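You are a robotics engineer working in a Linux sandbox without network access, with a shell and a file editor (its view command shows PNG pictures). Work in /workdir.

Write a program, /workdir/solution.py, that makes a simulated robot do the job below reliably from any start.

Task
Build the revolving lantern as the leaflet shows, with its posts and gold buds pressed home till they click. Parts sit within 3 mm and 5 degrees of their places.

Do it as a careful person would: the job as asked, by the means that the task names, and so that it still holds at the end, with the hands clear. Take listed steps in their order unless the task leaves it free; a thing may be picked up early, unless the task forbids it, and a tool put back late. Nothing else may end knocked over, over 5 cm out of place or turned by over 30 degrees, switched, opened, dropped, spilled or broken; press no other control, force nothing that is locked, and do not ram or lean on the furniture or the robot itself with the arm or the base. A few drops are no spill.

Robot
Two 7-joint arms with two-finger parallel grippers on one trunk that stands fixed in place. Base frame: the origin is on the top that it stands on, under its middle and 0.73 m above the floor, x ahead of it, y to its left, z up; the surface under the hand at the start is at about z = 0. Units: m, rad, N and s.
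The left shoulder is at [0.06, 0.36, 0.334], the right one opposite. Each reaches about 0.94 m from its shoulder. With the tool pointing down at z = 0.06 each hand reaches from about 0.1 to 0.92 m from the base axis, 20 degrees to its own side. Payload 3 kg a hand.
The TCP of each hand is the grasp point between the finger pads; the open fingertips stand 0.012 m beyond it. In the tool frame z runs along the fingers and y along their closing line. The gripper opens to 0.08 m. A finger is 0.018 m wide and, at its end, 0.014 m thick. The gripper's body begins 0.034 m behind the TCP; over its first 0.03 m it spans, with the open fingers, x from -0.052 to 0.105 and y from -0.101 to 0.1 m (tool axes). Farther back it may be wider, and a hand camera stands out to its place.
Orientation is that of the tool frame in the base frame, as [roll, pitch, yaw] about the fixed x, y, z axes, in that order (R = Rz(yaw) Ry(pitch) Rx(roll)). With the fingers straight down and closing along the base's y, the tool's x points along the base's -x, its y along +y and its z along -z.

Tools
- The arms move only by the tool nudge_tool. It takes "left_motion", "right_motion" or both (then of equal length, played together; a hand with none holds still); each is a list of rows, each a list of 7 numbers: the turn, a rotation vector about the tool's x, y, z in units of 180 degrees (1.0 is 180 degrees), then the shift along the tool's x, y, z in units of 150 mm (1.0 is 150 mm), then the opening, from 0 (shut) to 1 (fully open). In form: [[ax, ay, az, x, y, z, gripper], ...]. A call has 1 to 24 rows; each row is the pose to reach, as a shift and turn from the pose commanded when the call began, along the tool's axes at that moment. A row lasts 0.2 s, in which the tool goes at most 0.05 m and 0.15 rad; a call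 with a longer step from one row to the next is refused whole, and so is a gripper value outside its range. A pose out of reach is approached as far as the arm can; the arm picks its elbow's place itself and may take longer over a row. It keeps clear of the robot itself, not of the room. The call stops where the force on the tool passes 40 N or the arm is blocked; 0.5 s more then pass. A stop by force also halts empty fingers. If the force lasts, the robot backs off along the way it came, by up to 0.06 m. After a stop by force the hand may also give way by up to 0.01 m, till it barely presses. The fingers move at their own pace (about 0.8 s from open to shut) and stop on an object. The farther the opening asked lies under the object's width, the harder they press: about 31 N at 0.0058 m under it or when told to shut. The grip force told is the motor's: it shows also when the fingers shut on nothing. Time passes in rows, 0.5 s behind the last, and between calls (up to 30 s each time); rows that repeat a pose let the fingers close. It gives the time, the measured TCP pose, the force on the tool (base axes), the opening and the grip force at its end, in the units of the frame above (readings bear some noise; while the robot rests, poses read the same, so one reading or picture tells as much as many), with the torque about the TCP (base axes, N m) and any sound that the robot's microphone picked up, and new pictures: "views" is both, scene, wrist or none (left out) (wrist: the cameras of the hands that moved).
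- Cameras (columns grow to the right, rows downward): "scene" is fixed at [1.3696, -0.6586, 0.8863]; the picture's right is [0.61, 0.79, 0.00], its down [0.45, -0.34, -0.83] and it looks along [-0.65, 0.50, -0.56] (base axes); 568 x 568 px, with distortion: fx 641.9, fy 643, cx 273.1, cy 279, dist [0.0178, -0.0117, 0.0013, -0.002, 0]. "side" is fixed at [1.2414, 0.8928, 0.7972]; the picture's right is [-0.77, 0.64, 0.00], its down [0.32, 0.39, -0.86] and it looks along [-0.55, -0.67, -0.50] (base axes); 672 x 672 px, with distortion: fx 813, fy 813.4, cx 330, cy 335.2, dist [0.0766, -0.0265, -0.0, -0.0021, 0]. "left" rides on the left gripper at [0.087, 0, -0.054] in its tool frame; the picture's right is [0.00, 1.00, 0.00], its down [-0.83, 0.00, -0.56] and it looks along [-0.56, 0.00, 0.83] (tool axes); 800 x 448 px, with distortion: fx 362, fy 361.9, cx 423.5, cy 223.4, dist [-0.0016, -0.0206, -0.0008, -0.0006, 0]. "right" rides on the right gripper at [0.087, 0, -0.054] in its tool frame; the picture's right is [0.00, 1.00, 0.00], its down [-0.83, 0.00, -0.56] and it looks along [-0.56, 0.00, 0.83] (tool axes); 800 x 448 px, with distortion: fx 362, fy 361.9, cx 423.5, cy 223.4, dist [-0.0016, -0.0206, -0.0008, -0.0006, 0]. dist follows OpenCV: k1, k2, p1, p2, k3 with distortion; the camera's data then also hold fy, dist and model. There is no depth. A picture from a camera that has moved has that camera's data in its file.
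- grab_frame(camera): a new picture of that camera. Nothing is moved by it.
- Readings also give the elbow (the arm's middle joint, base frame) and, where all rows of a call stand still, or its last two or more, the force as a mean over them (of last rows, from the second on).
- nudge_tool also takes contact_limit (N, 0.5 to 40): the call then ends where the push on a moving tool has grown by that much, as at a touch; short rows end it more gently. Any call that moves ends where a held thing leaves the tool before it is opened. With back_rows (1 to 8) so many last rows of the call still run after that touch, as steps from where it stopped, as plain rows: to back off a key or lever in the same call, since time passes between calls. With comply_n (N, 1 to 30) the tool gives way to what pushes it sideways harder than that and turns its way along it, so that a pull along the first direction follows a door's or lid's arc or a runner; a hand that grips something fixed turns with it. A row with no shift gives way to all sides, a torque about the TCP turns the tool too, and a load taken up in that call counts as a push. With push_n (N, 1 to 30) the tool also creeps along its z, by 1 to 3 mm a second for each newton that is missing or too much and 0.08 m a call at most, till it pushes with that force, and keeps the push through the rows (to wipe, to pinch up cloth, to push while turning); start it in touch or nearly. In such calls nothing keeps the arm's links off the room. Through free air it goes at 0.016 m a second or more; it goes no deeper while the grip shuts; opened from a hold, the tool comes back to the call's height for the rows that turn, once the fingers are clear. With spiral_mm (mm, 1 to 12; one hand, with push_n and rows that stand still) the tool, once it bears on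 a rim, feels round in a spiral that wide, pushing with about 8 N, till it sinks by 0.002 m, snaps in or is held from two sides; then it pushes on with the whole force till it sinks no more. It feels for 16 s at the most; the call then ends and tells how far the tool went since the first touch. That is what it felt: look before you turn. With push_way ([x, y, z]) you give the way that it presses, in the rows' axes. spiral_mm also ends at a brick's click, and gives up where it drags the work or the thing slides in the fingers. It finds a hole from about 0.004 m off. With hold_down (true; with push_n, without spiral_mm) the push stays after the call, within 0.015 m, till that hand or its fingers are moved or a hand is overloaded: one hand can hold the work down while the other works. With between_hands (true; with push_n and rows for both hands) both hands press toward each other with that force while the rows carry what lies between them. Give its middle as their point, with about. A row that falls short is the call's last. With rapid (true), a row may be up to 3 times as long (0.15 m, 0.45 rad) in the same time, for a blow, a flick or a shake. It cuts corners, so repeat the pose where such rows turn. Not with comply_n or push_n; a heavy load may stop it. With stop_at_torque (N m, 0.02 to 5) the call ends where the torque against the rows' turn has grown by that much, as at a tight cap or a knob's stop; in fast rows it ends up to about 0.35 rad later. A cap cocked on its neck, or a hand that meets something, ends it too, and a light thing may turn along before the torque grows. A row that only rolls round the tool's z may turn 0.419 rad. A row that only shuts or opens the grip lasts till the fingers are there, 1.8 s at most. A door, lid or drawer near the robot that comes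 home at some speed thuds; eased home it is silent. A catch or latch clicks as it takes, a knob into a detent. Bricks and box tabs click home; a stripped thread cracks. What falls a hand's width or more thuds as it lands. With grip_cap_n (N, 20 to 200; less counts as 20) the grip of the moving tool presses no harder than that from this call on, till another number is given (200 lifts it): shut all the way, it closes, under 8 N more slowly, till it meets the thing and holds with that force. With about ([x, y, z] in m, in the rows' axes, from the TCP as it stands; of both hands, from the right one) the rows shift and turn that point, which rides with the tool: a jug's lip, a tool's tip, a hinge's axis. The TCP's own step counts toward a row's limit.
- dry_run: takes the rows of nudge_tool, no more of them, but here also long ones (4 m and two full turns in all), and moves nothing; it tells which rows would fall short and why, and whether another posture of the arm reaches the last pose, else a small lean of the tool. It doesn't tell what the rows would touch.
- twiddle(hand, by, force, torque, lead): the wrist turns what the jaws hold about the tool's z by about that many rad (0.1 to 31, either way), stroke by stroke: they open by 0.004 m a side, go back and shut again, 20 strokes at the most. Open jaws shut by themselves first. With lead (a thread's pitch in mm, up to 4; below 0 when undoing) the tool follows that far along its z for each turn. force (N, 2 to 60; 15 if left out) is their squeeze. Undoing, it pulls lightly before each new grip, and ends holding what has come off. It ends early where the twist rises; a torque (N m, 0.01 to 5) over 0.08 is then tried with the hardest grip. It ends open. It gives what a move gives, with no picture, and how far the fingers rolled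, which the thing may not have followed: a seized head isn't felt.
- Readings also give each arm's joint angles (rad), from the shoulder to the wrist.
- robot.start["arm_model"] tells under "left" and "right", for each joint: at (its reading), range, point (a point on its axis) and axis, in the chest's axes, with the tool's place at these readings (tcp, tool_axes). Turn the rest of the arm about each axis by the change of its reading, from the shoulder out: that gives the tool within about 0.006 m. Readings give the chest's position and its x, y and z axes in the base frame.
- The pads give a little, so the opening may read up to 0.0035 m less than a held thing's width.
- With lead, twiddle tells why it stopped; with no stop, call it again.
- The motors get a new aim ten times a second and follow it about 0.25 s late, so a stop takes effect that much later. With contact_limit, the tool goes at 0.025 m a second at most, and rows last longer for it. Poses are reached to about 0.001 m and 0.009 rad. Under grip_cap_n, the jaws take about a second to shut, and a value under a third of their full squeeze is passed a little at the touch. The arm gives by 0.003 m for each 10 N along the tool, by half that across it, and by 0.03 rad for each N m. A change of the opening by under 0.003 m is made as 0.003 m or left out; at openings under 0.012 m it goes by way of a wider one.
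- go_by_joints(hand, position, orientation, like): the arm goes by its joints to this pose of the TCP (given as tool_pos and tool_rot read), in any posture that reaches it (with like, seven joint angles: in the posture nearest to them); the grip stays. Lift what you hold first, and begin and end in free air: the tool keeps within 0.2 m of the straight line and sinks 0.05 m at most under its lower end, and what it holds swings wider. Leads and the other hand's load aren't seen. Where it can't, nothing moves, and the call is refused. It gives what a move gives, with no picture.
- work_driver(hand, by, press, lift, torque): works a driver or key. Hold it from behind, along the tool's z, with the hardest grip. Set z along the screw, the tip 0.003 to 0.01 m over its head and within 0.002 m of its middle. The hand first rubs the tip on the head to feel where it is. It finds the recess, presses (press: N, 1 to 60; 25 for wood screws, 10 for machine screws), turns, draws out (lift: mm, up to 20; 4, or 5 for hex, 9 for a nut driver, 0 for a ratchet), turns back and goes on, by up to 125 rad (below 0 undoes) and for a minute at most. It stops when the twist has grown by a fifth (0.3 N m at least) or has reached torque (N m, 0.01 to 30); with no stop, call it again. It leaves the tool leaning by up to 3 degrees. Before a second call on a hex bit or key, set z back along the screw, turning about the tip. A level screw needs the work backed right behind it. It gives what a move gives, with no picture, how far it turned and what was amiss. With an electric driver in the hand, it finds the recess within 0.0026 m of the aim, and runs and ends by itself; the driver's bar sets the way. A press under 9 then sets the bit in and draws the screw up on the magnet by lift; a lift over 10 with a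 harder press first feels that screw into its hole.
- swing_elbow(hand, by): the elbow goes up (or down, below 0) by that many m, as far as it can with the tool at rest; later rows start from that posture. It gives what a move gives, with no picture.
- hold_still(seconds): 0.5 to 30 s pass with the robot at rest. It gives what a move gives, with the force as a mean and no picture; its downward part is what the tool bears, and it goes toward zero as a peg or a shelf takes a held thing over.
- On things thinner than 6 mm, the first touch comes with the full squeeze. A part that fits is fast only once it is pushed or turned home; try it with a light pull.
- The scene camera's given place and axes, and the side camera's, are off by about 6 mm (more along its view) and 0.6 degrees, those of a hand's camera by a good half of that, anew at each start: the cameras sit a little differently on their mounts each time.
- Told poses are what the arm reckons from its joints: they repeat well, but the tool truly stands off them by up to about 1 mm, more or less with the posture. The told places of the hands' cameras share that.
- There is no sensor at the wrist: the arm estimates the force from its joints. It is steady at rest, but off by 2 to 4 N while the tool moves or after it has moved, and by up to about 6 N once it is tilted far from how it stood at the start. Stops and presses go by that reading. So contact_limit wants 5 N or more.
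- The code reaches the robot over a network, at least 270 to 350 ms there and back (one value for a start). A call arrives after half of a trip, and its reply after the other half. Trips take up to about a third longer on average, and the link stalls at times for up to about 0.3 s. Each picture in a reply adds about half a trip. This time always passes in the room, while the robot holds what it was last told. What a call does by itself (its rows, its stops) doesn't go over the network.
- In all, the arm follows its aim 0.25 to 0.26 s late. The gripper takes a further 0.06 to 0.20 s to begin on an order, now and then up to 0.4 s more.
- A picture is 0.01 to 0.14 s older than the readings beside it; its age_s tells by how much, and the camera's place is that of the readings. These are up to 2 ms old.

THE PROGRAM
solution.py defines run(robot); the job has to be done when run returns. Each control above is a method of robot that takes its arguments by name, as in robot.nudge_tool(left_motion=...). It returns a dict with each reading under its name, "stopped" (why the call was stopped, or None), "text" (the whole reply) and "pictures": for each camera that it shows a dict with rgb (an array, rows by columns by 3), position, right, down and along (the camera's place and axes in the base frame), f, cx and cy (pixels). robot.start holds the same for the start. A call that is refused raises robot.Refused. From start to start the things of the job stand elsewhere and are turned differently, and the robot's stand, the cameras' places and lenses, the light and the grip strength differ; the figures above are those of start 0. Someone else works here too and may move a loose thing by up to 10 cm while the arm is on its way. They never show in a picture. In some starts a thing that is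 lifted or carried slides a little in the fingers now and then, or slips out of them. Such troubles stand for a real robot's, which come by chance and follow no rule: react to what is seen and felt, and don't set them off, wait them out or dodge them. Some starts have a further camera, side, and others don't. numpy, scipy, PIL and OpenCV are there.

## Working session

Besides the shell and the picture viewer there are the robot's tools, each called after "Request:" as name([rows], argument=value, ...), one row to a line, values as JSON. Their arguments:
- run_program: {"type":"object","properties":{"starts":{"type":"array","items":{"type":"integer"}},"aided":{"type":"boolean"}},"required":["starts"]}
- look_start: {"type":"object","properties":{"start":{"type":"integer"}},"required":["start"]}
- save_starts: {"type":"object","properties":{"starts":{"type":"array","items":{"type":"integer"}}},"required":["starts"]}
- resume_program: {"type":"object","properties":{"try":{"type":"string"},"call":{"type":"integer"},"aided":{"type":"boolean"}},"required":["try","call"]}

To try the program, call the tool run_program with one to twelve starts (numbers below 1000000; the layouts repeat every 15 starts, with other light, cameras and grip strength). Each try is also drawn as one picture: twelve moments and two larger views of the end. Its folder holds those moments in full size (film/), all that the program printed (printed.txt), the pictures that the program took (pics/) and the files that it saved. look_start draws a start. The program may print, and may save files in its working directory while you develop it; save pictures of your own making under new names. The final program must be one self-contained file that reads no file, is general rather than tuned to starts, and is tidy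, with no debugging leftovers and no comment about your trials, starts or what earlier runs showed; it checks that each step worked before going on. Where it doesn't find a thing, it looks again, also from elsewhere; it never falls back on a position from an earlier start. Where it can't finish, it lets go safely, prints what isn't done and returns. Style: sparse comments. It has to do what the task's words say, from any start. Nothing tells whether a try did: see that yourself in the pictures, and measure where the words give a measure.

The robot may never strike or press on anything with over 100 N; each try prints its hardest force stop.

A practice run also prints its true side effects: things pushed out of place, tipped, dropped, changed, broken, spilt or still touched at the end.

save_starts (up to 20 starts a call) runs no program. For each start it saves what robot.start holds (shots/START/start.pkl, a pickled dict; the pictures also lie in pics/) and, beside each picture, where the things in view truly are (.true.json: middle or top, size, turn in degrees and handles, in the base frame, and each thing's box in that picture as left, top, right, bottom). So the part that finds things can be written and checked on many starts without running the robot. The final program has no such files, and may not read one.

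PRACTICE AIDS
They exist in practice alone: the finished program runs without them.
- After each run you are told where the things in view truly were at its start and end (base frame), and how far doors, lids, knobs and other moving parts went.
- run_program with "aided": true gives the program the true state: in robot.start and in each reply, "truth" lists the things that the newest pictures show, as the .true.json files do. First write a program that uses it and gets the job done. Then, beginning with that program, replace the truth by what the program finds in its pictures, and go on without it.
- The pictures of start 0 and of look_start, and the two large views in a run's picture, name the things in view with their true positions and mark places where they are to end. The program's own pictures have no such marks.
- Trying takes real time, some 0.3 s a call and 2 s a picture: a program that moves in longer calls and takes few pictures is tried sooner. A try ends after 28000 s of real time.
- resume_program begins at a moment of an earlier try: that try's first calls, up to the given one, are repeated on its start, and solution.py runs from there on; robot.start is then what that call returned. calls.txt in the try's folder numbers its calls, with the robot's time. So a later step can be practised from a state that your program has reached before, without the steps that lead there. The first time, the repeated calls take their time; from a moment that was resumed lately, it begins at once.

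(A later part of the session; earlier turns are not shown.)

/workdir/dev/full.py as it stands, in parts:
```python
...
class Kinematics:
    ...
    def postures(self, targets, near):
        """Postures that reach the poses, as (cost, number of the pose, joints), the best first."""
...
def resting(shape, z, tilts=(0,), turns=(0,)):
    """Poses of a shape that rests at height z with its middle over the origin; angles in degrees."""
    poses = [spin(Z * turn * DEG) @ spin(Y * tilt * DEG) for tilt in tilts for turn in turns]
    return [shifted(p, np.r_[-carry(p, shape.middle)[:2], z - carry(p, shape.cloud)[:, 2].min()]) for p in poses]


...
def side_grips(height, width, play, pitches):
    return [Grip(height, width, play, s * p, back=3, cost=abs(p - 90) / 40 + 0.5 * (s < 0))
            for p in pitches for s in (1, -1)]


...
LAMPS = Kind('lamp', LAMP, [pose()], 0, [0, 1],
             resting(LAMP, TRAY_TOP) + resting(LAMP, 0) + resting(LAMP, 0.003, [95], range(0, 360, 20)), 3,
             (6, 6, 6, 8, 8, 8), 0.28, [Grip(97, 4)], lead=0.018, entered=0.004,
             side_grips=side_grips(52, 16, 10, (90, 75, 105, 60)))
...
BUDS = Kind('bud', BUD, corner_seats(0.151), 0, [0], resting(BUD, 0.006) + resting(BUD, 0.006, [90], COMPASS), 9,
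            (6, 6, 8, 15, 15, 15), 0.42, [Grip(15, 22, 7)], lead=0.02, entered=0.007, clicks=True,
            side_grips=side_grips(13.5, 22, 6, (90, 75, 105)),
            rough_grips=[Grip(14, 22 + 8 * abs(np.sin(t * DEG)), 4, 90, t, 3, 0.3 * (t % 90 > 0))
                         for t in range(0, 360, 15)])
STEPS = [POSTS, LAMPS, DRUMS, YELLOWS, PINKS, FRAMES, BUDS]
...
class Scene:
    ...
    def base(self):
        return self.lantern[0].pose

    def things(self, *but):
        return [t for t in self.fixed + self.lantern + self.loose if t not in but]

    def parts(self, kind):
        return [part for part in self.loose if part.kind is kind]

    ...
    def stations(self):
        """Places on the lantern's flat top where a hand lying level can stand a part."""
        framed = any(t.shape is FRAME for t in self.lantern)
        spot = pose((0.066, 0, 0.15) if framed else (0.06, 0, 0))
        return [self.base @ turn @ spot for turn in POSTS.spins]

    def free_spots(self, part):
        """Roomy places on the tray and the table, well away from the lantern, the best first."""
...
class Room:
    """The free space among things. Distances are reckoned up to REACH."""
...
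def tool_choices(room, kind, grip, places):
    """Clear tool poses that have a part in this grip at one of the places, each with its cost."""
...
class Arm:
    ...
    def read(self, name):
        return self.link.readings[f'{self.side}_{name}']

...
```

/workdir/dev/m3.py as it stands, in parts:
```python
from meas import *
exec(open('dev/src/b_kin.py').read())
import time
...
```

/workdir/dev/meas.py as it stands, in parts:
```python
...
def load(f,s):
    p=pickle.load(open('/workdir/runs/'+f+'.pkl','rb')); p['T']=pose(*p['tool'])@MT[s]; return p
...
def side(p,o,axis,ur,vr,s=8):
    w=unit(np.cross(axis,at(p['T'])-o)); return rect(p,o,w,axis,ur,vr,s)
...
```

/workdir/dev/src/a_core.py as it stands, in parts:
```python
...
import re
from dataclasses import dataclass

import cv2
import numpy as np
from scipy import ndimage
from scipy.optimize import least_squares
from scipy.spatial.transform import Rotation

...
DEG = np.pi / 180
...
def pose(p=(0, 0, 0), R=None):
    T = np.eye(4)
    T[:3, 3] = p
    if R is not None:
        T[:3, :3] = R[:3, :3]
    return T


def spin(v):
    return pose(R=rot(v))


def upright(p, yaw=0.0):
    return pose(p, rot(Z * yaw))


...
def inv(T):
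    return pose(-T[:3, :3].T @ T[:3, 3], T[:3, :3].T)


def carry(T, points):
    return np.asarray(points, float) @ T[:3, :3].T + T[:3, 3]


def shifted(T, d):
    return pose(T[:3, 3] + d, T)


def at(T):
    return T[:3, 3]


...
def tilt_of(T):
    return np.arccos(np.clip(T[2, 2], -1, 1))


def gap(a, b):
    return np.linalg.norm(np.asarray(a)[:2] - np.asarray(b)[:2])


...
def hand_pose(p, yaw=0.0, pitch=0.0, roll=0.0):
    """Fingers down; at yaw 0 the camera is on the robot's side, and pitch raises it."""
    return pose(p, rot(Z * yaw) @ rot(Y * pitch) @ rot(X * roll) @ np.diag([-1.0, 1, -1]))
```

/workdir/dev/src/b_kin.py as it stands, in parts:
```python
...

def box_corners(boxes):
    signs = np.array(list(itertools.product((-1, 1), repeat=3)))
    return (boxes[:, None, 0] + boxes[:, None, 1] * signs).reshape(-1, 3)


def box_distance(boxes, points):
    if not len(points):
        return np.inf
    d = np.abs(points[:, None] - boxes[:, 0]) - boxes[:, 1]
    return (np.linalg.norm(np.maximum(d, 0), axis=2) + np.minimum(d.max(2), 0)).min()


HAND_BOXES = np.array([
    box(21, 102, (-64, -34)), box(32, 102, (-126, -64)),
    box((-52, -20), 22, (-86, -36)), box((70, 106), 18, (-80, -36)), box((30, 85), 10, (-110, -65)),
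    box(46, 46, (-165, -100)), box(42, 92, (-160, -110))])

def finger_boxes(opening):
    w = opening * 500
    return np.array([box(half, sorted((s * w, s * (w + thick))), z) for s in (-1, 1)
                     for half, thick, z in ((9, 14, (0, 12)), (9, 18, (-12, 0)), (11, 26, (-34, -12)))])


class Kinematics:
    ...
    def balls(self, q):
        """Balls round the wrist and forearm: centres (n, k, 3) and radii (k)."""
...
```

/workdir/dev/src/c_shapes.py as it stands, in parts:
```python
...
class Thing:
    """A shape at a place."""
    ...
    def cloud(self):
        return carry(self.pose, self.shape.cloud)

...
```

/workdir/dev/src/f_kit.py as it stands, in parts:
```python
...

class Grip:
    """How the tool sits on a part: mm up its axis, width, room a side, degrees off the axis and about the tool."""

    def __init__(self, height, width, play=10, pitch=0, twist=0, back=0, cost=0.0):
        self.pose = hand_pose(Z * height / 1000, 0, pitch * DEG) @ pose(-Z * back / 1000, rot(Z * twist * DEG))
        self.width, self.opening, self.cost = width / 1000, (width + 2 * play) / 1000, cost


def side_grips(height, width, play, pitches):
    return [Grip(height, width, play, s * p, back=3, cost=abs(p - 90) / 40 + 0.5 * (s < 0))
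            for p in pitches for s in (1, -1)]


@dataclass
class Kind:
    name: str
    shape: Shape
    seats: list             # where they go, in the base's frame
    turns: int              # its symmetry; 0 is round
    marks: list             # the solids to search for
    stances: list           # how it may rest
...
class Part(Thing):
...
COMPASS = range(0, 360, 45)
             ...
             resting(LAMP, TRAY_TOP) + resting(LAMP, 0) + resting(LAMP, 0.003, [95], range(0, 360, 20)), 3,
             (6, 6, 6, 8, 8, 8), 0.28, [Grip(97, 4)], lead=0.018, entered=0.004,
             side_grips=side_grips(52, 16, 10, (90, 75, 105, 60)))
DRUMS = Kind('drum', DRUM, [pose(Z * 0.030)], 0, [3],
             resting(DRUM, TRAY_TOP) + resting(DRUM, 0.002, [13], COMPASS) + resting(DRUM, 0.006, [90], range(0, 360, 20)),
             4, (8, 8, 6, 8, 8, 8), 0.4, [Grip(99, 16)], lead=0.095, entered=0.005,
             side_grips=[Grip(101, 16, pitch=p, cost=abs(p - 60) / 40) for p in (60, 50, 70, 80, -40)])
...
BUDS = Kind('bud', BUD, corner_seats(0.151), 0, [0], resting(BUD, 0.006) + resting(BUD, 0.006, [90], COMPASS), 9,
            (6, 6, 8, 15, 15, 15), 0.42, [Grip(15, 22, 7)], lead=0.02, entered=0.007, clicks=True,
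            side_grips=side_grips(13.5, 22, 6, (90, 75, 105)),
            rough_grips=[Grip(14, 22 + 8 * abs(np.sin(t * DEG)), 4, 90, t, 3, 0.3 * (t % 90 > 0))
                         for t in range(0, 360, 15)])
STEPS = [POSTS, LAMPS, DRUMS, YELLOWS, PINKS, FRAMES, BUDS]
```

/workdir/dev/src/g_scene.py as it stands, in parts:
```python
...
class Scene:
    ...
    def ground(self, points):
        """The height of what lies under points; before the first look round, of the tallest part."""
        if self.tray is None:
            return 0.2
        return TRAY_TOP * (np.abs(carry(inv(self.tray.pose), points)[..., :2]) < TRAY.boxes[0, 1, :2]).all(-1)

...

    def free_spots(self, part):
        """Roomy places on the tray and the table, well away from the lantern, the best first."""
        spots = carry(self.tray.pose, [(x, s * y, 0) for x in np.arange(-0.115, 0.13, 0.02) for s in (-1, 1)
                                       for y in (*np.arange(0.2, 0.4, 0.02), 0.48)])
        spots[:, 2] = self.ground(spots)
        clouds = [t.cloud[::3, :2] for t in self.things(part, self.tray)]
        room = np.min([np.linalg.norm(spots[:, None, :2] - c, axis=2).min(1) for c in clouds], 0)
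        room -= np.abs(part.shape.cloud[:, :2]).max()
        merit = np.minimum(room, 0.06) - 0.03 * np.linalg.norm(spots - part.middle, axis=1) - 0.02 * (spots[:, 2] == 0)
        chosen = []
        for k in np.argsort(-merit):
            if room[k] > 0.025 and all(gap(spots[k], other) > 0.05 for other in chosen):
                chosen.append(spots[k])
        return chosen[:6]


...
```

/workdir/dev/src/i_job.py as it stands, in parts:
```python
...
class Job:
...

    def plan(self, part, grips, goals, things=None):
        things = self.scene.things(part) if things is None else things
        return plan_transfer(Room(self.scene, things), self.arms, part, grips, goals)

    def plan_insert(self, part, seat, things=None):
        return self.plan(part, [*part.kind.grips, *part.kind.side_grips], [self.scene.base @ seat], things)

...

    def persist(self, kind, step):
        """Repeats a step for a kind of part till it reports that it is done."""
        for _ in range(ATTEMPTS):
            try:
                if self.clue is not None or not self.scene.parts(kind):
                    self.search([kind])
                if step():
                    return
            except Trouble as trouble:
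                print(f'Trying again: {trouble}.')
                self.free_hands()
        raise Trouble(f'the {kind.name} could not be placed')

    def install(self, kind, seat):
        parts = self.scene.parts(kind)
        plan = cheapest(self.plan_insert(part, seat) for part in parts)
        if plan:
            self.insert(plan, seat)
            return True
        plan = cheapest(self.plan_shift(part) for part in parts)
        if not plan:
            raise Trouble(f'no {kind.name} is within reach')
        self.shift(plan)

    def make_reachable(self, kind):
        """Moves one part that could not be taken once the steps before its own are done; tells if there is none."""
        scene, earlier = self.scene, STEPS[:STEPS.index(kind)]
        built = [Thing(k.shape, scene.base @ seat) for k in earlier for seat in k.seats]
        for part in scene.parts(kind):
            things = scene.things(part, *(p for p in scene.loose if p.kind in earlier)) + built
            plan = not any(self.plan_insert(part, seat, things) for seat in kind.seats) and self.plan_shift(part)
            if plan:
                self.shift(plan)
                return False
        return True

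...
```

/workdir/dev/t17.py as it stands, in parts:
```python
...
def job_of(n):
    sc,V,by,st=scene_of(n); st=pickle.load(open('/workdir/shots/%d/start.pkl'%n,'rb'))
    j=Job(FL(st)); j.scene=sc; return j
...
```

```bash
cd /workdir; cd dev && cat > t18.py <<'E'
from t17 import *
def why(j,part,grips,goals,things=None):
    room=Room(j.scene,j.scene.things(part) if things is None else things)
    for g in grips:
        t0=time.time()
        a=tool_choices(room,part.kind,g,[part.pose]); b=tool_choices(room,part.kind,g,goals)
        s='grip lean %.0f cost %.1f picks %d places %d'%(180-tilt_of(g.pose)/DEG,g.cost,len(a),len(b))
        for arm in j.arms:
            for ch in (a,b):
                o=arm.model.postures([t for _,t in ch],arm.joints) if ch else []
                s+=' | %s ik %d clear %s'%(arm.side[0],len(o),np.round(max([room.arm(arm.model,q) for _,_,q in o],default=-1)*1e3))
        print(s,'t %.2f'%(time.time()-t0))
if __name__=='__main__':
    j=job_of(3); sc=j.scene; p=sc.parts(LAMPS)[0]
    print(sc.free_spots(p))
    why(j,p,LAMPS.side_grips,[upright(s) for s in sc.free_spots(p)]); print()
    why(j,p,LAMPS.side_grips,sc.stations()); print()
    j=job_of(1); sc=j.scene
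    sc.lantern+=[Thing(k.shape,sc.base@s) for k in STEPS[:-1] for s in k.seats]; sc.loose=sc.parts(BUDS)
    for p in sc.loose:
        print(p.middle*1e3,p.pose[:3,2]); why(j,p,BUDS.side_grips[:2],[sc.base@BUDS.seats[3]])
    for s in BUDS.seats: print(at(s)); why(j,p,BUDS.side_grips,[sc.base@s])
    why(j,p,BUDS.side_grips[:2],sc.stations())
E
python t18.py
```

```text
[array([ 0.4 , -0.42,  0.  ]), array([ 0.48, -0.42,  0.  ]), array([ 0.56, -0.42,  0.  ]), array([0.58, 0.44, 0.01]), array([0.54, 0.54, 0.  ]), array([0.6 , 0.54, 0.  ])]
grip lean 90 cost 0.0 picks 0 places 0 | l ik 0 clear -1000.0 | l ik 0 clear -1000.0 | r ik 0 clear -1000.0 | r ik 0 clear -1000.0 t 0.33
grip lean 90 cost 0.5 picks 1 places 0 | l ik 0 clear -1000.0 | l ik 0 clear -1000.0 | r ik 1 clear 10.0 | r ik 0 clear -1000.0 t 0.34
grip lean 75 cost 0.4 picks 0 places 24 | l ik 0 clear -1000.0 | l ik 19 clear 46.0 | r ik 0 clear -1000.0 | r ik 1 clear -2.0 t 0.53
grip lean 75 cost 0.9 picks 0 places 0 | l ik 0 clear -1000.0 | l ik 0 clear -1000.0 | r ik 0 clear -1000.0 | r ik 0 clear -1000.0 t 0.35
grip lean 105 cost 0.4 picks 0 places 0 | l ik 0 clear -1000.0 | l ik 0 clear -1000.0 | r ik 0 clear -1000.0 | r ik 0 clear -1000.0 t 0.31
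grip lean 105 cost 0.9 picks 1 places 0 | l ik 0 clear -1000.0 | l ik 0 clear -1000.0 | r ik 2 clear -16.0 | r ik 0 clear -1000.0 t 0.34
grip lean 60 cost 0.8 picks 0 places 24 | l ik 0 clear -1000.0 | l ik 25 clear 89.0 | r ik 0 clear -1000.0 | r ik 0 clear -1000.0 t 0.50
grip lean 60 cost 1.2 picks 0 places 0 | l ik 0 clear -1000.0 | l ik 0 clear -1000.0 | r ik 0 clear -1000.0 | r ik 0 clear -1000.0 t 0.32

grip lean 90 cost 0.0 picks 0 places 3 | l ik 0 clear -1000.0 | l ik 1 clear 36.0 | r ik 0 clear -1000.0 | r ik 0 clear -1000.0 t 0.29
grip lean 90 cost 0.5 picks 1 places 0 | l ik 0 clear -1000.0 | l ik 0 clear -1000.0 | r ik 1 clear 10.0 | r ik 0 clear -1000.0 t 0.30
grip lean 75 cost 0.4 picks 0 places 20 | l ik 0 clear -1000.0 | l ik 16 clear 86.0 | r ik 0 clear -1000.0 | r ik 10 clear 41.0 t 0.43
grip lean 75 cost 0.9 picks 0 places 0 | l ik 0 clear -1000.0 | l ik 0 clear -1000.0 | r ik 0 clear -1000.0 | r ik 0 clear -1000.0 t 0.30
grip lean 105 cost 0.4 picks 0 places 0 | l ik 0 clear -1000.0 | l ik 0 clear -1000.0 | r ik 0 clear -1000.0 | r ik 0 clear -1000.0 t 0.30
grip lean 105 cost 0.9 picks 1 places 0 | l ik 0 clear -1000.0 | l ik 0 clear -1000.0 | r ik 2 clear -16.0 | r ik 0 clear -1000.0 t 0.34
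grip lean 60 cost 0.8 picks 0 places 24 | l ik 0 clear -1000.0 | l ik 23 clear 128.0 | r ik 0 clear -1000.0 | r ik 17 clear 116.0 t 0.43
grip lean 60 cost 1.2 picks 0 places 5 | l ik 0 clear -1000.0 | l ik 5 clear 128.0 | r ik 0 clear -1000.0 | r ik 3 clear 53.0 t 0.34

[528.62 451.92  23.1 ] [-0.64 -0.77 -0.01]
grip lean 90 cost 0.0 picks 1 places 4 | l ik 1 clear 137.0 | l ik 4 clear 93.0 | r ik 0 clear -1000.0 | r ik 2 clear 115.0 t 0.16
grip lean 90 cost 0.5 picks 1 places 4 | l ik 1 clear 137.0 | l ik 2 clear 91.0 | r ik 0 clear -1000.0 | r ik 2 clear 115.0 t 0.19
[592.97 108.83  23.35] [0.24 0.97 0.02]
grip lean 90 cost 0.0 picks 0 places 4 | l ik 0 clear -1000.0 | l ik 4 clear 93.0 | r ik 0 clear -1000.0 | r ik 2 clear 115.0 t 0.15
grip lean 90 cost 0.5 picks 0 places 4 | l ik 0 clear -1000.0 | l ik 2 clear 91.0 | r ik 0 clear -1000.0 | r ik 2 clear 115.0 t 0.17
[333.63 271.73  23.13] [-0.45 -0.89  0.  ]
grip lean 90 cost 0.0 picks 0 places 4 | l ik 0 clear -1000.0 | l ik 4 clear 93.0 | r ik 0 clear -1000.0 | r ik 2 clear 115.0 t 0.14
grip lean 90 cost 0.5 picks 0 places 4 | l ik 0 clear -1000.0 | l ik 2 clear 91.0 | r ik 0 clear -1000.0 | r ik 2 clear 115.0 t 0.16
[573.83 301.09  23.37] [ 0.45 -0.89  0.02]
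grip lean 90 cost 0.0 picks 1 places 4 | l ik 2 clear 137.0 | l ik 4 clear 93.0 | r ik 0 clear -1000.0 | r ik 2 clear 115.0 t 0.15
grip lean 90 cost 0.5 picks 1 places 4 | l ik 1 clear 52.0 | l ik 2 clear 91.0 | r ik 0 clear -1000.0 | r ik 2 clear 115.0 t 0.17
[-0.07  0.07  0.15]
grip lean 90 cost 0.0 picks 1 places 3 | l ik 2 clear 137.0 | l ik 2 clear 113.0 | r ik 0 clear -1000.0 | r ik 2 clear 17.0 t 0.15
grip lean 90 cost 0.5 picks 1 places 3 | l ik 1 clear 52.0 | l ik 2 clear 113.0 | r ik 0 clear -1000.0 | r ik 0 clear -1000.0 t 0.16
grip lean 75 cost 0.4 picks 0 places 6 | l ik 0 clear -1000.0 | l ik 3 clear 111.0 | r ik 0 clear -1000.0 | r ik 5 clear 43.0 t 0.13
grip lean 75 cost 0.9 picks 0 places 6 | l ik 0 clear -1000.0 | l ik 3 clear 111.0 | r ik 0 clear -1000.0 | r ik 2 clear -25.0 t 0.15
grip lean 105 cost 0.4 picks 0 places 1 | l ik 0 clear -1000.0 | l ik 2 clear 65.0 | r ik 0 clear -1000.0 | r ik 1 clear -39.0 t 0.13
grip lean 105 cost 0.9 picks 0 places 0 | l ik 0 clear -1000.0 | l ik 0 clear -1000.0 | r ik 0 clear -1000.0 | r ik 0 clear -1000.0 t 0.11
[0.07 0.07 0.15]
grip lean 90 cost 0.0 picks 1 places 7 | l ik 2 clear 137.0 | l ik 6 clear 140.0 | r ik 0 clear -1000.0 | r ik 0 clear -1000.0 t 0.15
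grip lean 90 cost 0.5 picks 1 places 7 | l ik 1 clear 52.0 | l ik 6 clear 140.0 | r ik 0 clear -1000.0 | r ik 0 clear -1000.0 t 0.17
grip lean 75 cost 0.4 picks 0 places 7 | l ik 0 clear -1000.0 | l ik 7 clear 187.0 | r ik 0 clear -1000.0 | r ik 0 clear -1000.0 t 0.13
grip lean 75 cost 0.9 picks 0 places 7 | l ik 0 clear -1000.0 | l ik 7 clear 187.0 | r ik 0 clear -1000.0 | r ik 0 clear -1000.0 t 0.15
grip lean 105 cost 0.4 picks 0 places 5 | l ik 0 clear -1000.0 | l ik 5 clear 93.0 | r ik 0 clear -1000.0 | r ik 0 clear -1000.0 t 0.14
grip lean 105 cost 0.9 picks 0 places 0 | l ik 0 clear -1000.0 | l ik 0 clear -1000.0 | r ik 0 clear -1000.0 | r ik 0 clear -1000.0 t 0.11
[ 0.07 -0.07  0.15]
grip lean 90 cost 0.0 picks 1 places 7 | l ik 2 clear 137.0 | l ik 1 clear 39.0 | r ik 0 clear -1000.0 | r ik 6 clear 140.0 t 0.15
grip lean 90 cost 0.5 picks 1 places 7 | l ik 1 clear 52.0 | l ik 0 clear -1000.0 | r ik 0 clear -1000.0 | r ik 6 clear 140.0 t 0.17
grip lean 75 cost 0.4 picks 0 places 7 | l ik 0 clear -1000.0 | l ik 1 clear 89.0 | r ik 0 clear -1000.0 | r ik 6 clear 187.0 t 0.12
grip lean 75 cost 0.9 picks 0 places 7 | l ik 0 clear -1000.0 | l ik 0 clear -1000.0 | r ik 0 clear -1000.0 | r ik 6 clear 187.0 t 0.14
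grip lean 105 cost 0.4 picks 0 places 5 | l ik 0 clear -1000.0 | l ik 0 clear -1000.0 | r ik 0 clear -1000.0 | r ik 5 clear 93.0 t 0.14
grip lean 105 cost 0.9 picks 0 places 0 | l ik 0 clear -1000.0 | l ik 0 clear -1000.0 | r ik 0 clear -1000.0 | r ik 0 clear -1000.0 t 0.10
[-0.07 -0.07  0.15]
grip lean 90 cost 0.0 picks 1 places 4 | l ik 2 clear 137.0 | l ik 4 clear 93.0 | r ik 0 clear -1000.0 | r ik 2 clear 115.0 t 0.14
grip lean 90 cost 0.5 picks 1 places 4 | l ik 1 clear 52.0 | l ik 2 clear 91.0 | r ik 0 clear -1000.0 | r ik 2 clear 115.0 t 0.17
grip lean 75 cost 0.4 picks 0 places 7 | l ik 0 clear -1000.0 | l ik 7 clear 117.0 | r ik 0 clear -1000.0 | r ik 6 clear 125.0 t 0.14
grip lean 75 cost 0.9 picks 0 places 7 | l ik 0 clear -1000.0 | l ik 2 clear 117.0 | r ik 0 clear -1000.0 | r ik 4 clear 125.0 t 0.15
grip lean 105 cost 0.4 picks 0 places 2 | l ik 0 clear -1000.0 | l ik 2 clear 11.0 | r ik 0 clear -1000.0 | r ik 3 clear 56.0 t 0.14
grip lean 105 cost 0.9 picks 0 places 0 | l ik 0 clear -1000.0 | l ik 0 clear -1000.0 | r ik 0 clear -1000.0 | r ik 0 clear -1000.0 t 0.12
grip lean 90 cost 0.0 picks 1 places 3 | l ik 2 clear 137.0 | l ik 2 clear 136.0 | r ik 0 clear -1000.0 | r ik 1 clear 136.0 t 0.41
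grip lean 90 cost 0.5 picks 1 places 3 | l ik 1 clear 52.0 | l ik 1 clear 136.0 | r ik 0 clear -1000.0 | r ik 1 clear 136.0 t 0.50
```

```bash
cd /workdir/dev && python - <<'E'
p='src/g_scene.py'; s=open(p).read()
a=s.index('    def free_spots(self, part):')
s=s[:a]+'''    def free_spots(self, part, radius):
        """Roomy places on the tray and the table, well away from the lantern, the best first."""
        spots = carry(self.tray.pose, [(x, s * y, 0) for x in np.arange(-0.115, 0.13, 0.02) for s in (-1, 1)
                                       for y in (*np.arange(0.2, 0.39, 0.02), 0.5)])
        spots[:, 2] = self.ground(spots)
        clouds = [t.cloud[::3, :2] for t in self.things(part, self.tray)]
        room = np.min([np.linalg.norm(spots[:, None, :2] - c, axis=2).min(1) for c in clouds], 0) - radius
        merit = np.minimum(room, 0.06) - 0.03 * np.linalg.norm(spots - part.middle, axis=1) - 0.02 * (spots[:, 2] == 0)
        chosen = []
        for k in np.argsort(-merit):
            if room[k] > 0.02 and all(gap(spots[k], other) > 0.05 for other in chosen):
                chosen.append(spots[k])
        return chosen[:8]


class Room:
    """The free space among things. Distances are reckoned up to REACH."""
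    REACH = 0.03

    def __init__(self, scene, things):
        points = np.concatenate([t.cloud for t in things])
        self.scene, self.points = scene, points[np.argsort(points[:, 1])]

    def near(self, low, high):
        low, high = low - self.REACH, high + self.REACH
        points = self.points[slice(*np.searchsorted(self.points[:, 1], (low[1], high[1])))]
        points = points[(points[:, 2] > low[2]) & (points[:, 2] < high[2])]
        return points[(points[:, 0] > low[0]) & (points[:, 0] < high[0])]

    def boxes(self, boxes, place):
        """How far boxes are from the things, and how far from the ground."""
        corners = carry(place, box_corners(boxes))
        over = (corners[:, 2] - self.scene.ground(corners)).min()
        if over < 0:
            return 0, over
        points = carry(inv(place), self.near(corners.min(0), corners.max(0)))
        return min(box_distance(boxes, points), self.REACH), over

    def hand(self, tool, opening):
        fingers = np.array(self.boxes(finger_boxes(opening), tool))
        return fingers if fingers.min() < 0 else np.minimum(fingers, np.array(self.boxes(HAND_BOXES, tool)) - 0.003)

    def arm(self, model, q):
        centres, radii = model.balls(q)
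        points = self.near(centres.min((0, 1)) - radii.max(), centres.max((0, 1)) + radii.max())[::3]
        apart = cKDTree(points).query(centres, distance_upper_bound=0.15)[0]
        return (np.minimum(apart, centres[..., 2] - self.scene.ground(centres)) - radii).min()

    def passage(self, arm, tool):
        """The room round a hand and its load."""
        room = self.hand(tool, arm.read('opening')).min()
        return min(room, *self.boxes(arm.load.shape.boxes, tool @ arm.load.pose)) if arm.load else room


# ---------------------------------------------------------------- planning

HOVER = pose(-0.06 * Z)


@dataclass
class Plan:
    cost: float
    arm: object
    part: Part
    grip: Grip
    pick: np.ndarray
    place: np.ndarray

    @property
    def goal(self):
        return self.place @ inv(self.grip.pose)


def cheapest(plans):
    return min(filter(None, plans), key=lambda plan: plan.cost, default=None)


class Planner:
    """Ways to take a part in one of some grips and put it at one of some goals."""

    def __init__(self, room, arms, kind, grips, goals):
        self.room, self.arms, self.spins, self.grips, self.goals = room, arms, np.array(kind.spins), grips, goals
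        self.placings = {}

    def choices(self, grip, place, most_lean):
        """Clear tool poses that have a part in this grip at the place, each with its cost."""
        tools = place @ self.spins @ grip.pose
        leans, slants, found = np.arccos(np.clip(-tools[:, 2, 2], -1, 1)), np.abs(tools[:, 2, 1]), []
        for k in np.flatnonzero((leans < most_lean * DEG) & (slants < 0.4)):
            apart, over = self.room.hand(tools[k], grip.opening)
            if leans[k] > 5 * DEG and apart > 0.0015:
                apart = min(apart, self.room.hand(tools[k] @ HOVER, grip.opening)[0])
            if apart > 0.0015 and over > 0.001:
                found.append((0.008 / apart + leans[k] + 2 * slants[k], tools[k]))
        return found

    def reach(self, arm, choices):
        """The cost and the pose of the choice that suits an arm best."""
        choices = [(cost + 0.5 * gap(carry(tool, -0.2 * Z), arm.model.points[0]), tool) for cost, tool in choices
                   if arm.sign * at(tool)[1] > -0.3]
        choices = sorted(choices, key=lambda choice: choice[0])[:30]
        options = arm.model.postures([tool for _, tool in choices], arm.joints) if choices else []
        for cost, n, q in sorted(((cost + choices[n][0], n, q) for cost, n, q in options), key=lambda o: o[0]):
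            if self.room.arm(arm.model, q) > 0.008:
                return cost, choices[n][1]
        return np.inf, None

    def placing(self, grip):
        if grip not in self.placings:
            choices = [choice for goal in self.goals for choice in self.choices(grip, goal, 110)]
            self.placings[grip] = [self.reach(arm, choices) for arm in self.arms]
        return self.placings[grip]

    def plan(self, part):
        """The best way for this part, or None."""
        picks = [(grip, self.choices(grip, part.pose, 50)) for grip in self.grips]
        picks = sorted((pick for pick in picks if pick[1]), key=lambda pick: pick[0].cost + min(c for c, _ in pick[1]))
        plans = []
        for tried, (grip, choices) in enumerate(picks[:12]):
            if plans and tried > 2:
                break
            for arm, (second, place) in zip(self.arms, self.placing(grip)):
                first, pick = self.reach(arm, choices if second < np.inf else [])
                if pick is not None:
                    plans.append(Plan(grip.cost + first + second, arm, part, grip, pick, place))
        return cheapest(plans)
'''
open(p,'w').write(s)
p='src/a_core.py'; s=open(p).read()
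s=s.replace("from scipy.optimize import least_squares\n","from scipy.spatial import cKDTree\n")
open(p,'w').write(s)
p='src/b_kin.py'; s=open(p).read()
s=s.replace('''def box_corners(boxes):
    signs = np.array(list(itertools.product((-1, 1), repeat=3)))
    return (boxes[:, None, 0] + boxes[:, None, 1] * signs).reshape(-1, 3)
''','''def box_corners(boxes, signs=np.array(list(itertools.product((-1, 1), repeat=3)))):
    return (boxes[:, None, 0] + boxes[:, None, 1] * signs).reshape(-1, 3)
''')
s=s.replace('''def finger_boxes(opening):''','''@lru_cache
def finger_boxes(opening):''')
open(p,'w').write(s)
p='src/a_core.py'; s=open(p).read()
s=s.replace("from dataclasses import dataclass\n","from dataclasses import dataclass\nfrom functools import lru_cache\n")
open(p,'w').write(s)

p='src/f_kit.py'; s=open(p).read()
a=s.index('class Grip:'); b=s.index('@dataclass\nclass Kind')
s=s[:a]+'''class Grip:
    """How the tool sits on a part, in mm and degrees: how far up its axis, the width there and the room a side,
    the angle off the axis, the turn about the tool, and how far back and aside the grasp point lies."""

    def __init__(self, height, width, play=10, pitch=0, twist=0, back=0, aside=0, cost=0.0):
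        self.pose = (hand_pose(Z * height / 1000, 0, pitch * DEG) @ spin(Z * twist * DEG)
                     @ pose((aside / 1000, 0, -back / 1000)))
        self.width, self.opening, self.cost = width / 1000, (width + 2 * play) / 1000, cost


def top_grips(height, width, play, pitches):
    return [Grip(height, width, play, p, cost=abs(p) / 10) for p in pitches]


def side_grips(height, width, play, pitches):
    return [Grip(height, width, play, s * p, back=3 + abs(p - 90) / 7, cost=abs(p - 90) / 30 + 0.5 * (s < 0))
            for p in pitches for s in (1, -1)]


'''+s[b:]
s=s.replace("[Grip(97, 4)], lead=0.018","top_grips(97, 4, 10, (0, 12, -12, 24, -24)), lead=0.018")
s=s.replace("side_grips(52, 16, 10, (90, 75, 105, 60))","side_grips(52, 16, 10, (90, 80, 70, 60))")
s=s.replace("0.4, [Grip(99, 16)], lead=0.095","0.4, top_grips(99, 16, 10, (0, 15, -15)), lead=0.095")
s=s.replace("0.42, [Grip(15, 22, 7)], lead=0.02","0.42, top_grips(15, 22, 7, (0, 15, -15)), lead=0.02")
s=s.replace("side_grips(13.5, 22, 6, (90, 75, 105))","side_grips(13.5, 22, 6, (90, 75))")
s=s.replace('''[Grip(14, 22 + 8 * abs(np.sin(t * DEG)), 4, 90, t, 3, 0.3 * (t % 90 > 0))
                         for t in range(0, 360, 15)])''','''[Grip(14.5, 22 + 9 * abs(np.sin(t * DEG)), 4, 90, t, 3.5, aside, 0.5 + abs(aside) / 8)
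                         for t in range(0, 360, 10) for aside in (0, 4, -4)])''')
open(p,'w').write(s)

p='src/i_job.py'; s=open(p).read()
a=s.index('    def plan(self, part, grips'); b=s.index('    def persist(')
s=s[:a]+'''    def planner(self, part, grips, goals, things=None):
        return Planner(Room(self.scene, things or self.scene.things(part)), self.arms, part.kind, grips, goals)

    def inserter(self, part, seats, things=None):
        grips = [*part.kind.grips, *part.kind.side_grips]
        return self.planner(part, grips, [self.scene.base @ seat for seat in seats], things)

    def plan_shift(self, part, inserter):
        """A way to stand a part up, or to bring it to a spot from which it can be put in or stood up."""
        kind, scene = part.kind, self.scene
        standing = [upright(spot) for spot in scene.free_spots(part, np.abs(kind.shape.cloud[:, :2]).max())]
        if part.stands:
            goals = itertools.islice((goal for goal in standing if inserter.plan(Part(kind, goal))), 3)
            return self.planner(part, kind.grips, list(goals)).plan(part)
        stander = self.planner(part, kind.side_grips, scene.stations() + standing[:3])
        plan = stander.plan(part)
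        for spot in () if plan else scene.free_spots(part, kind.shape.radius):
            lying = [Part(kind, shifted(p, spot)) for p in resting(kind.shape, 0, [tilt_of(part.pose) / DEG], COMPASS)]
            goals = [there.pose for there in lying if inserter.plan(there) or stander.plan(there)]
            plan = self.planner(part, [*kind.side_grips, *kind.rough_grips], goals).plan(part)
            if plan:
                break
        return plan

'''+s[b:]
s=s.replace('''        parts = self.scene.parts(kind)
        plan = cheapest(self.plan_insert(part, seat) for part in parts)
''','''        inserters = [(part, self.inserter(part, [seat])) for part in self.scene.parts(kind)]
        plan = cheapest(inserter.plan(part) for part, inserter in inserters)
''')
s=s.replace("plan = cheapest(self.plan_shift(part) for part in parts)","plan = next(filter(None, itertools.starmap(self.plan_shift, inserters)), None)")
s=s.replace('''            plan = not any(self.plan_insert(part, seat, things) for seat in kind.seats) and self.plan_shift(part)
''','''            inserter = self.inserter(part, kind.seats, things)
            plan = not inserter.plan(part) and self.plan_shift(part, inserter)
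''')
open(p,'w').write(s)
E
(python t17.py 0 1 2 3 4 5 6 7 > /tmp/o1.txt 2>&1 &  sleep 2; python t17.py 8 9 10 11 12 13 14 > /tmp/o2.txt 2>&1; wait); cat /tmp/o1.txt /tmp/o2.txt | grep -v -E "ins (post|yellow|pink)" | uniq
```

```text
== layout 0
  shift bud l 3.1 pick([472  82] y-81 l2) place(y-35 l2 z27) [410. 205.  23.]
  shift bud l 2.7 pick([423 111] y-164 l3) place(y0 l3 z27) [376. 155.  23.]
  shift bud l 4.4 pick([652 223] y-0 l1) place(y15 l1 z27) [611. 165.  23.]
  ins lamp r 5.0 pick([ 438 -207] y75 l12) place(y90 l12 z137)
  ins drum r 3.4 pick([668  14] y179 l12) place(y75 l0 z169)
Trying again: no pink screen is within reach.
FAIL the pink screen could not be placed
  t 19.6
== layout 1
  shift bud l 3.4 pick([593 108] y-4 l1) place(y10 l1 z27) [601. 380.  23.]
  ins lamp r 2.8 pick([613 -76] y0 l0) place(y90 l0 z137)
  ins drum l 2.4 pick([454 211] y-75 l0) place(y-75 l0 z169)
  ins top frame l 2.5 pick([420 385] y0 l0) place(y-90 l0 z206)
  ins bud l 5.9 pick([573 302] y117 l1) place(y105 l90 z204)
  ins bud l 6.0 pick([530 453] y50 l0) place(y75 l90 z204)
  ins bud l 7.5 pick([601 395] y-90 l14) place(y-90 l75 z206)
  shift bud l 6.0 pick([338 272] y3 l0) place(y-15 l0 z27) [371. 286.  23.]
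  ins bud l 6.0 pick([362 276] y45 l0) place(y-105 l90 z204)
  t 18.7
== layout 2
  shift bud l 4.1 pick([349 -35] y-168 l1) place(y-35 l1 z27) [611. 225.  23.]
  shift bud l 4.1 pick([ 631 -113] y-92 l3) place(y10 l3 z27) [585. 315.  23.]
  ins lamp l 3.7 pick([ 374 -166] y-90 l0) place(y-90 l0 z137)
  ins drum l 2.9 pick([631  85] y0 l0) place(y-75 l0 z169)
Trying again: no pink screen is within reach.
FAIL the pink screen could not be placed
  t 31.5
== layout 3
  shift bud l 3.5 pick([596 106] y-1 l2) place(y10 l2 z27) [600. 451.  23.]
  shift bud l 3.0 pick([549 223] y-144 l1) place(y-35 l1 z15) [530. 566.  11.]
Trying again: no lamp is within reach.
FAIL the lamp could not be placed
  t 28.2
== layout 4
  shift bud l 6.7 pick([480  71] y58 l3) place(y-5 l3 z27) [612. 345.  23.]
Trying again: no lamp is within reach.
FAIL the lamp could not be placed
  t 23.6
== layout 5
  shift bud l 2.8 pick([357  97] y-3 l2) place(y-90 l2 z27) [581. 341.  23.]
  ins lamp r 2.5 pick([ 551 -108] y75 l0) place(y90 l0 z137)
  ins drum l 2.5 pick([564 216] y-75 l0) place(y-75 l0 z169)
  ins top frame l 2.5 pick([420 385] y0 l0) place(y-90 l0 z206)
  ins bud l 5.6 pick([581 354] y-90 l2) place(y105 l90 z204)
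  ins bud l 8.2 pick([670 320] y-58 l8) place(y-90 l75 z206)
  ins bud l 9.3 pick([588 466] y22 l16) place(y-90 l75 z206)
  shift bud l 4.3 pick([655 197] y1 l15) place(y10 l3 z27) [601. 271.  23.]
  ins bud l 8.7 pick([601 257] y-90 l3) place(y75 l90 z204)
  t 18.2
== layout 6
  shift bud l 6.6 pick([514 239] y158 l3) place(y-15 l3 z27) [611. 416.  23.]
  shift bud l 6.3 pick([336 198] y-177 l9) place(y45 l9 z29) [570. 475.  23.]
  ins lamp l 2.6 pick([568 247] y-105 l0) place(y-90 l0 z137)
  ins drum l 2.7 pick([418 312] y-45 l0) place(y-75 l0 z169)
  ins top frame l 2.3 pick([425 466] y-8 l0) place(y-90 l0 z206)
  ins bud l 5.5 pick([514 303] y-111 l3) place(y105 l90 z204)
  ins bud l 5.5 pick([579 484] y-135 l6) place(y75 l90 z204)
  ins bud l 6.6 pick([601 406] y45 l12) place(y-90 l75 z206)
  ins bud l 6.2 pick([592 292] y130 l2) place(y-120 l90 z204)
  t 15.7
== layout 7
  shift bud l 3.6 pick([599  50] y-11 l2) place(y0 l2 z27) [600. 270.  23.]
  ins lamp r 2.9 pick([614 -76] y-15 l0) place(y90 l0 z137)
  ins drum l 2.7 pick([407 104] y-90 l0) place(y-75 l0 z169)
Trying again: no pink screen is within reach.
FAIL the pink screen could not be placed
  t 12.1
== layout 8
  shift bud l 3.4 pick([498 117] y30 l0) place(y-30 l0 z27) [601. 349.  23.]
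  shift bud l 2.4 pick([444 128] y176 l1) place(y-45 l1 z26) [451. 144.  23.]
  shift bud l 4.3 pick([345 140] y-176 l0) place(y165 l0 z27) [350. 164.  23.]
  ins lamp r 2.4 pick([ 616 -206] y0 l0) place(y90 l0 z137)
  ins drum l 3.1 pick([664 202] y-1 l14) place(y-75 l0 z169)
Trying again: no pink screen is within reach.
FAIL the pink screen could not be placed
  t 17.9
== layout 9
  shift bud l 3.3 pick([590 103] y-179 l0) place(y-5 l0 z27) [570. 374.  23.]
  ins lamp r 2.7 pick([ 603 -182] y45 l0) place(y90 l0 z137)
  ins drum l 2.5 pick([439 277] y-60 l0) place(y-75 l0 z169)
  ins top frame l 2.4 pick([420 435] y0 l0) place(y-90 l0 z206)
  ins bud l 5.7 pick([579 384] y-135 l0) place(y105 l90 z205)
  ins bud l 5.8 pick([629 468] y91 l0) place(y75 l90 z205)
  ins bud l 9.5 pick([622 315] y-18 l0) place(y-90 l90 z205)
Trying again: no bud is within reach.
FAIL the bud could not be placed
  t 70.5
== layout 10
  shift bud l 4.1 pick([501 193] y158 l3) place(y0 l3 z27) [585. 255.  23.]
  ins lamp r 2.6 pick([ 587 -109] y75 l0) place(y90 l0 z136)
  ins drum l 2.7 pick([400 225] y-45 l0) place(y-75 l0 z168)
  ins top frame l 2.6 pick([462 470] y36 l0) place(y-90 l0 z205)
  ins bud l 5.5 pick([504 261] y-91 l2) place(y105 l90 z204)
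  ins bud l 5.3 pick([465 312] y119 l0) place(y75 l90 z204)
  ins bud l 6.4 pick([600 255] y-180 l12) place(y-90 l75 z205)
Trying again: no bud is within reach.
FAIL the bud could not be placed
  t 16.0
== layout 11
  shift bud l 4.3 pick([656 385] y2 l0) place(y-160 l0 z27) [586. 415.  23.]
  shift bud l 3.5 pick([605  16] y10 l1) place(y50 l1 z27) [575. 255.  23.]
  ins lamp l 4.6 pick([356  -6] y-150 l12) place(y-90 l12 z136)
  ins drum r 3.1 pick([383 229] y60 l0) place(y75 l0 z168)
  ins top frame l 2.5 pick([420 385] y0 l0) place(y-90 l0 z205)
  ins bud l 5.6 pick([562 255] y0 l1) place(y105 l90 z204)
  ins bud l 5.5 pick([599 415] y-180 l0) place(y75 l90 z204)
  ins bud l 9.2 pick([475 264] y-91 l13) place(y-165 l75 z205)
Trying again: no bud is within reach.
FAIL the bud could not be placed
  t 54.0
== layout 12
  shift bud l 5.4 pick([610  -4] y32 l2) place(y-140 l2 z27) [536. 296.  23.]
  shift bud l 3.5 pick([681 159] y81 l1) place(y0 l1 z14) [616. 556.  11.]
  ins lamp r 2.9 pick([599 -75] y90 l0) place(y90 l0 z137)
  ins drum l 2.5 pick([438 225] y-60 l0) place(y-75 l0 z169)
  ins top frame l 2.3 pick([457 431] y-73 l0) place(y-90 l0 z206)
  ins bud l 5.4 pick([522 296] y0 l2) place(y105 l90 z204)
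  ins bud l 5.3 pick([602 556] y0 l1) place(y75 l90 z204)
  ins bud l 6.9 pick([605 281] y-49 l12) place(y-90 l75 z205)
  ins bud l 8.0 pick([611 415] y-117 l0) place(y-105 l90 z204)
  t 24.8
== layout 13
  shift bud l 4.0 pick([294 303] y178 l1) place(y15 l1 z27) [349. 384.  23.]
  shift bud l 5.6 pick([613 -48] y-152 l3) place(y-60 l3 z27) [365. 315.  23.]
  ins lamp r 2.6 pick([ 599 -119] y75 l0) place(y90 l0 z137)
  ins drum l 2.5 pick([433 215] y-75 l0) place(y-75 l0 z169)
  ins top frame l 2.4 pick([601 396] y4 l0) place(y-90 l0 z206)
  ins bud l 5.6 pick([447 354] y54 l2) place(y105 l90 z204)
  ins bud l 5.5 pick([378 315] y-180 l3) place(y75 l90 z204)
  ins bud l 7.4 pick([360 395] y-135 l14) place(y-90 l75 z206)
  ins bud l 10.2 pick([621 209] y113 l10) place(y90 l75 z206)
  t 16.8
== layout 14
  ins lamp r 2.3 pick([ 611 -361] y30 l0) place(y90 l0 z136)
  ins drum l 2.6 pick([433 109] y-90 l0) place(y-75 l0 z168)
Trying again: no pink screen is within reach.
FAIL the pink screen could not be placed
  t 7.9
```

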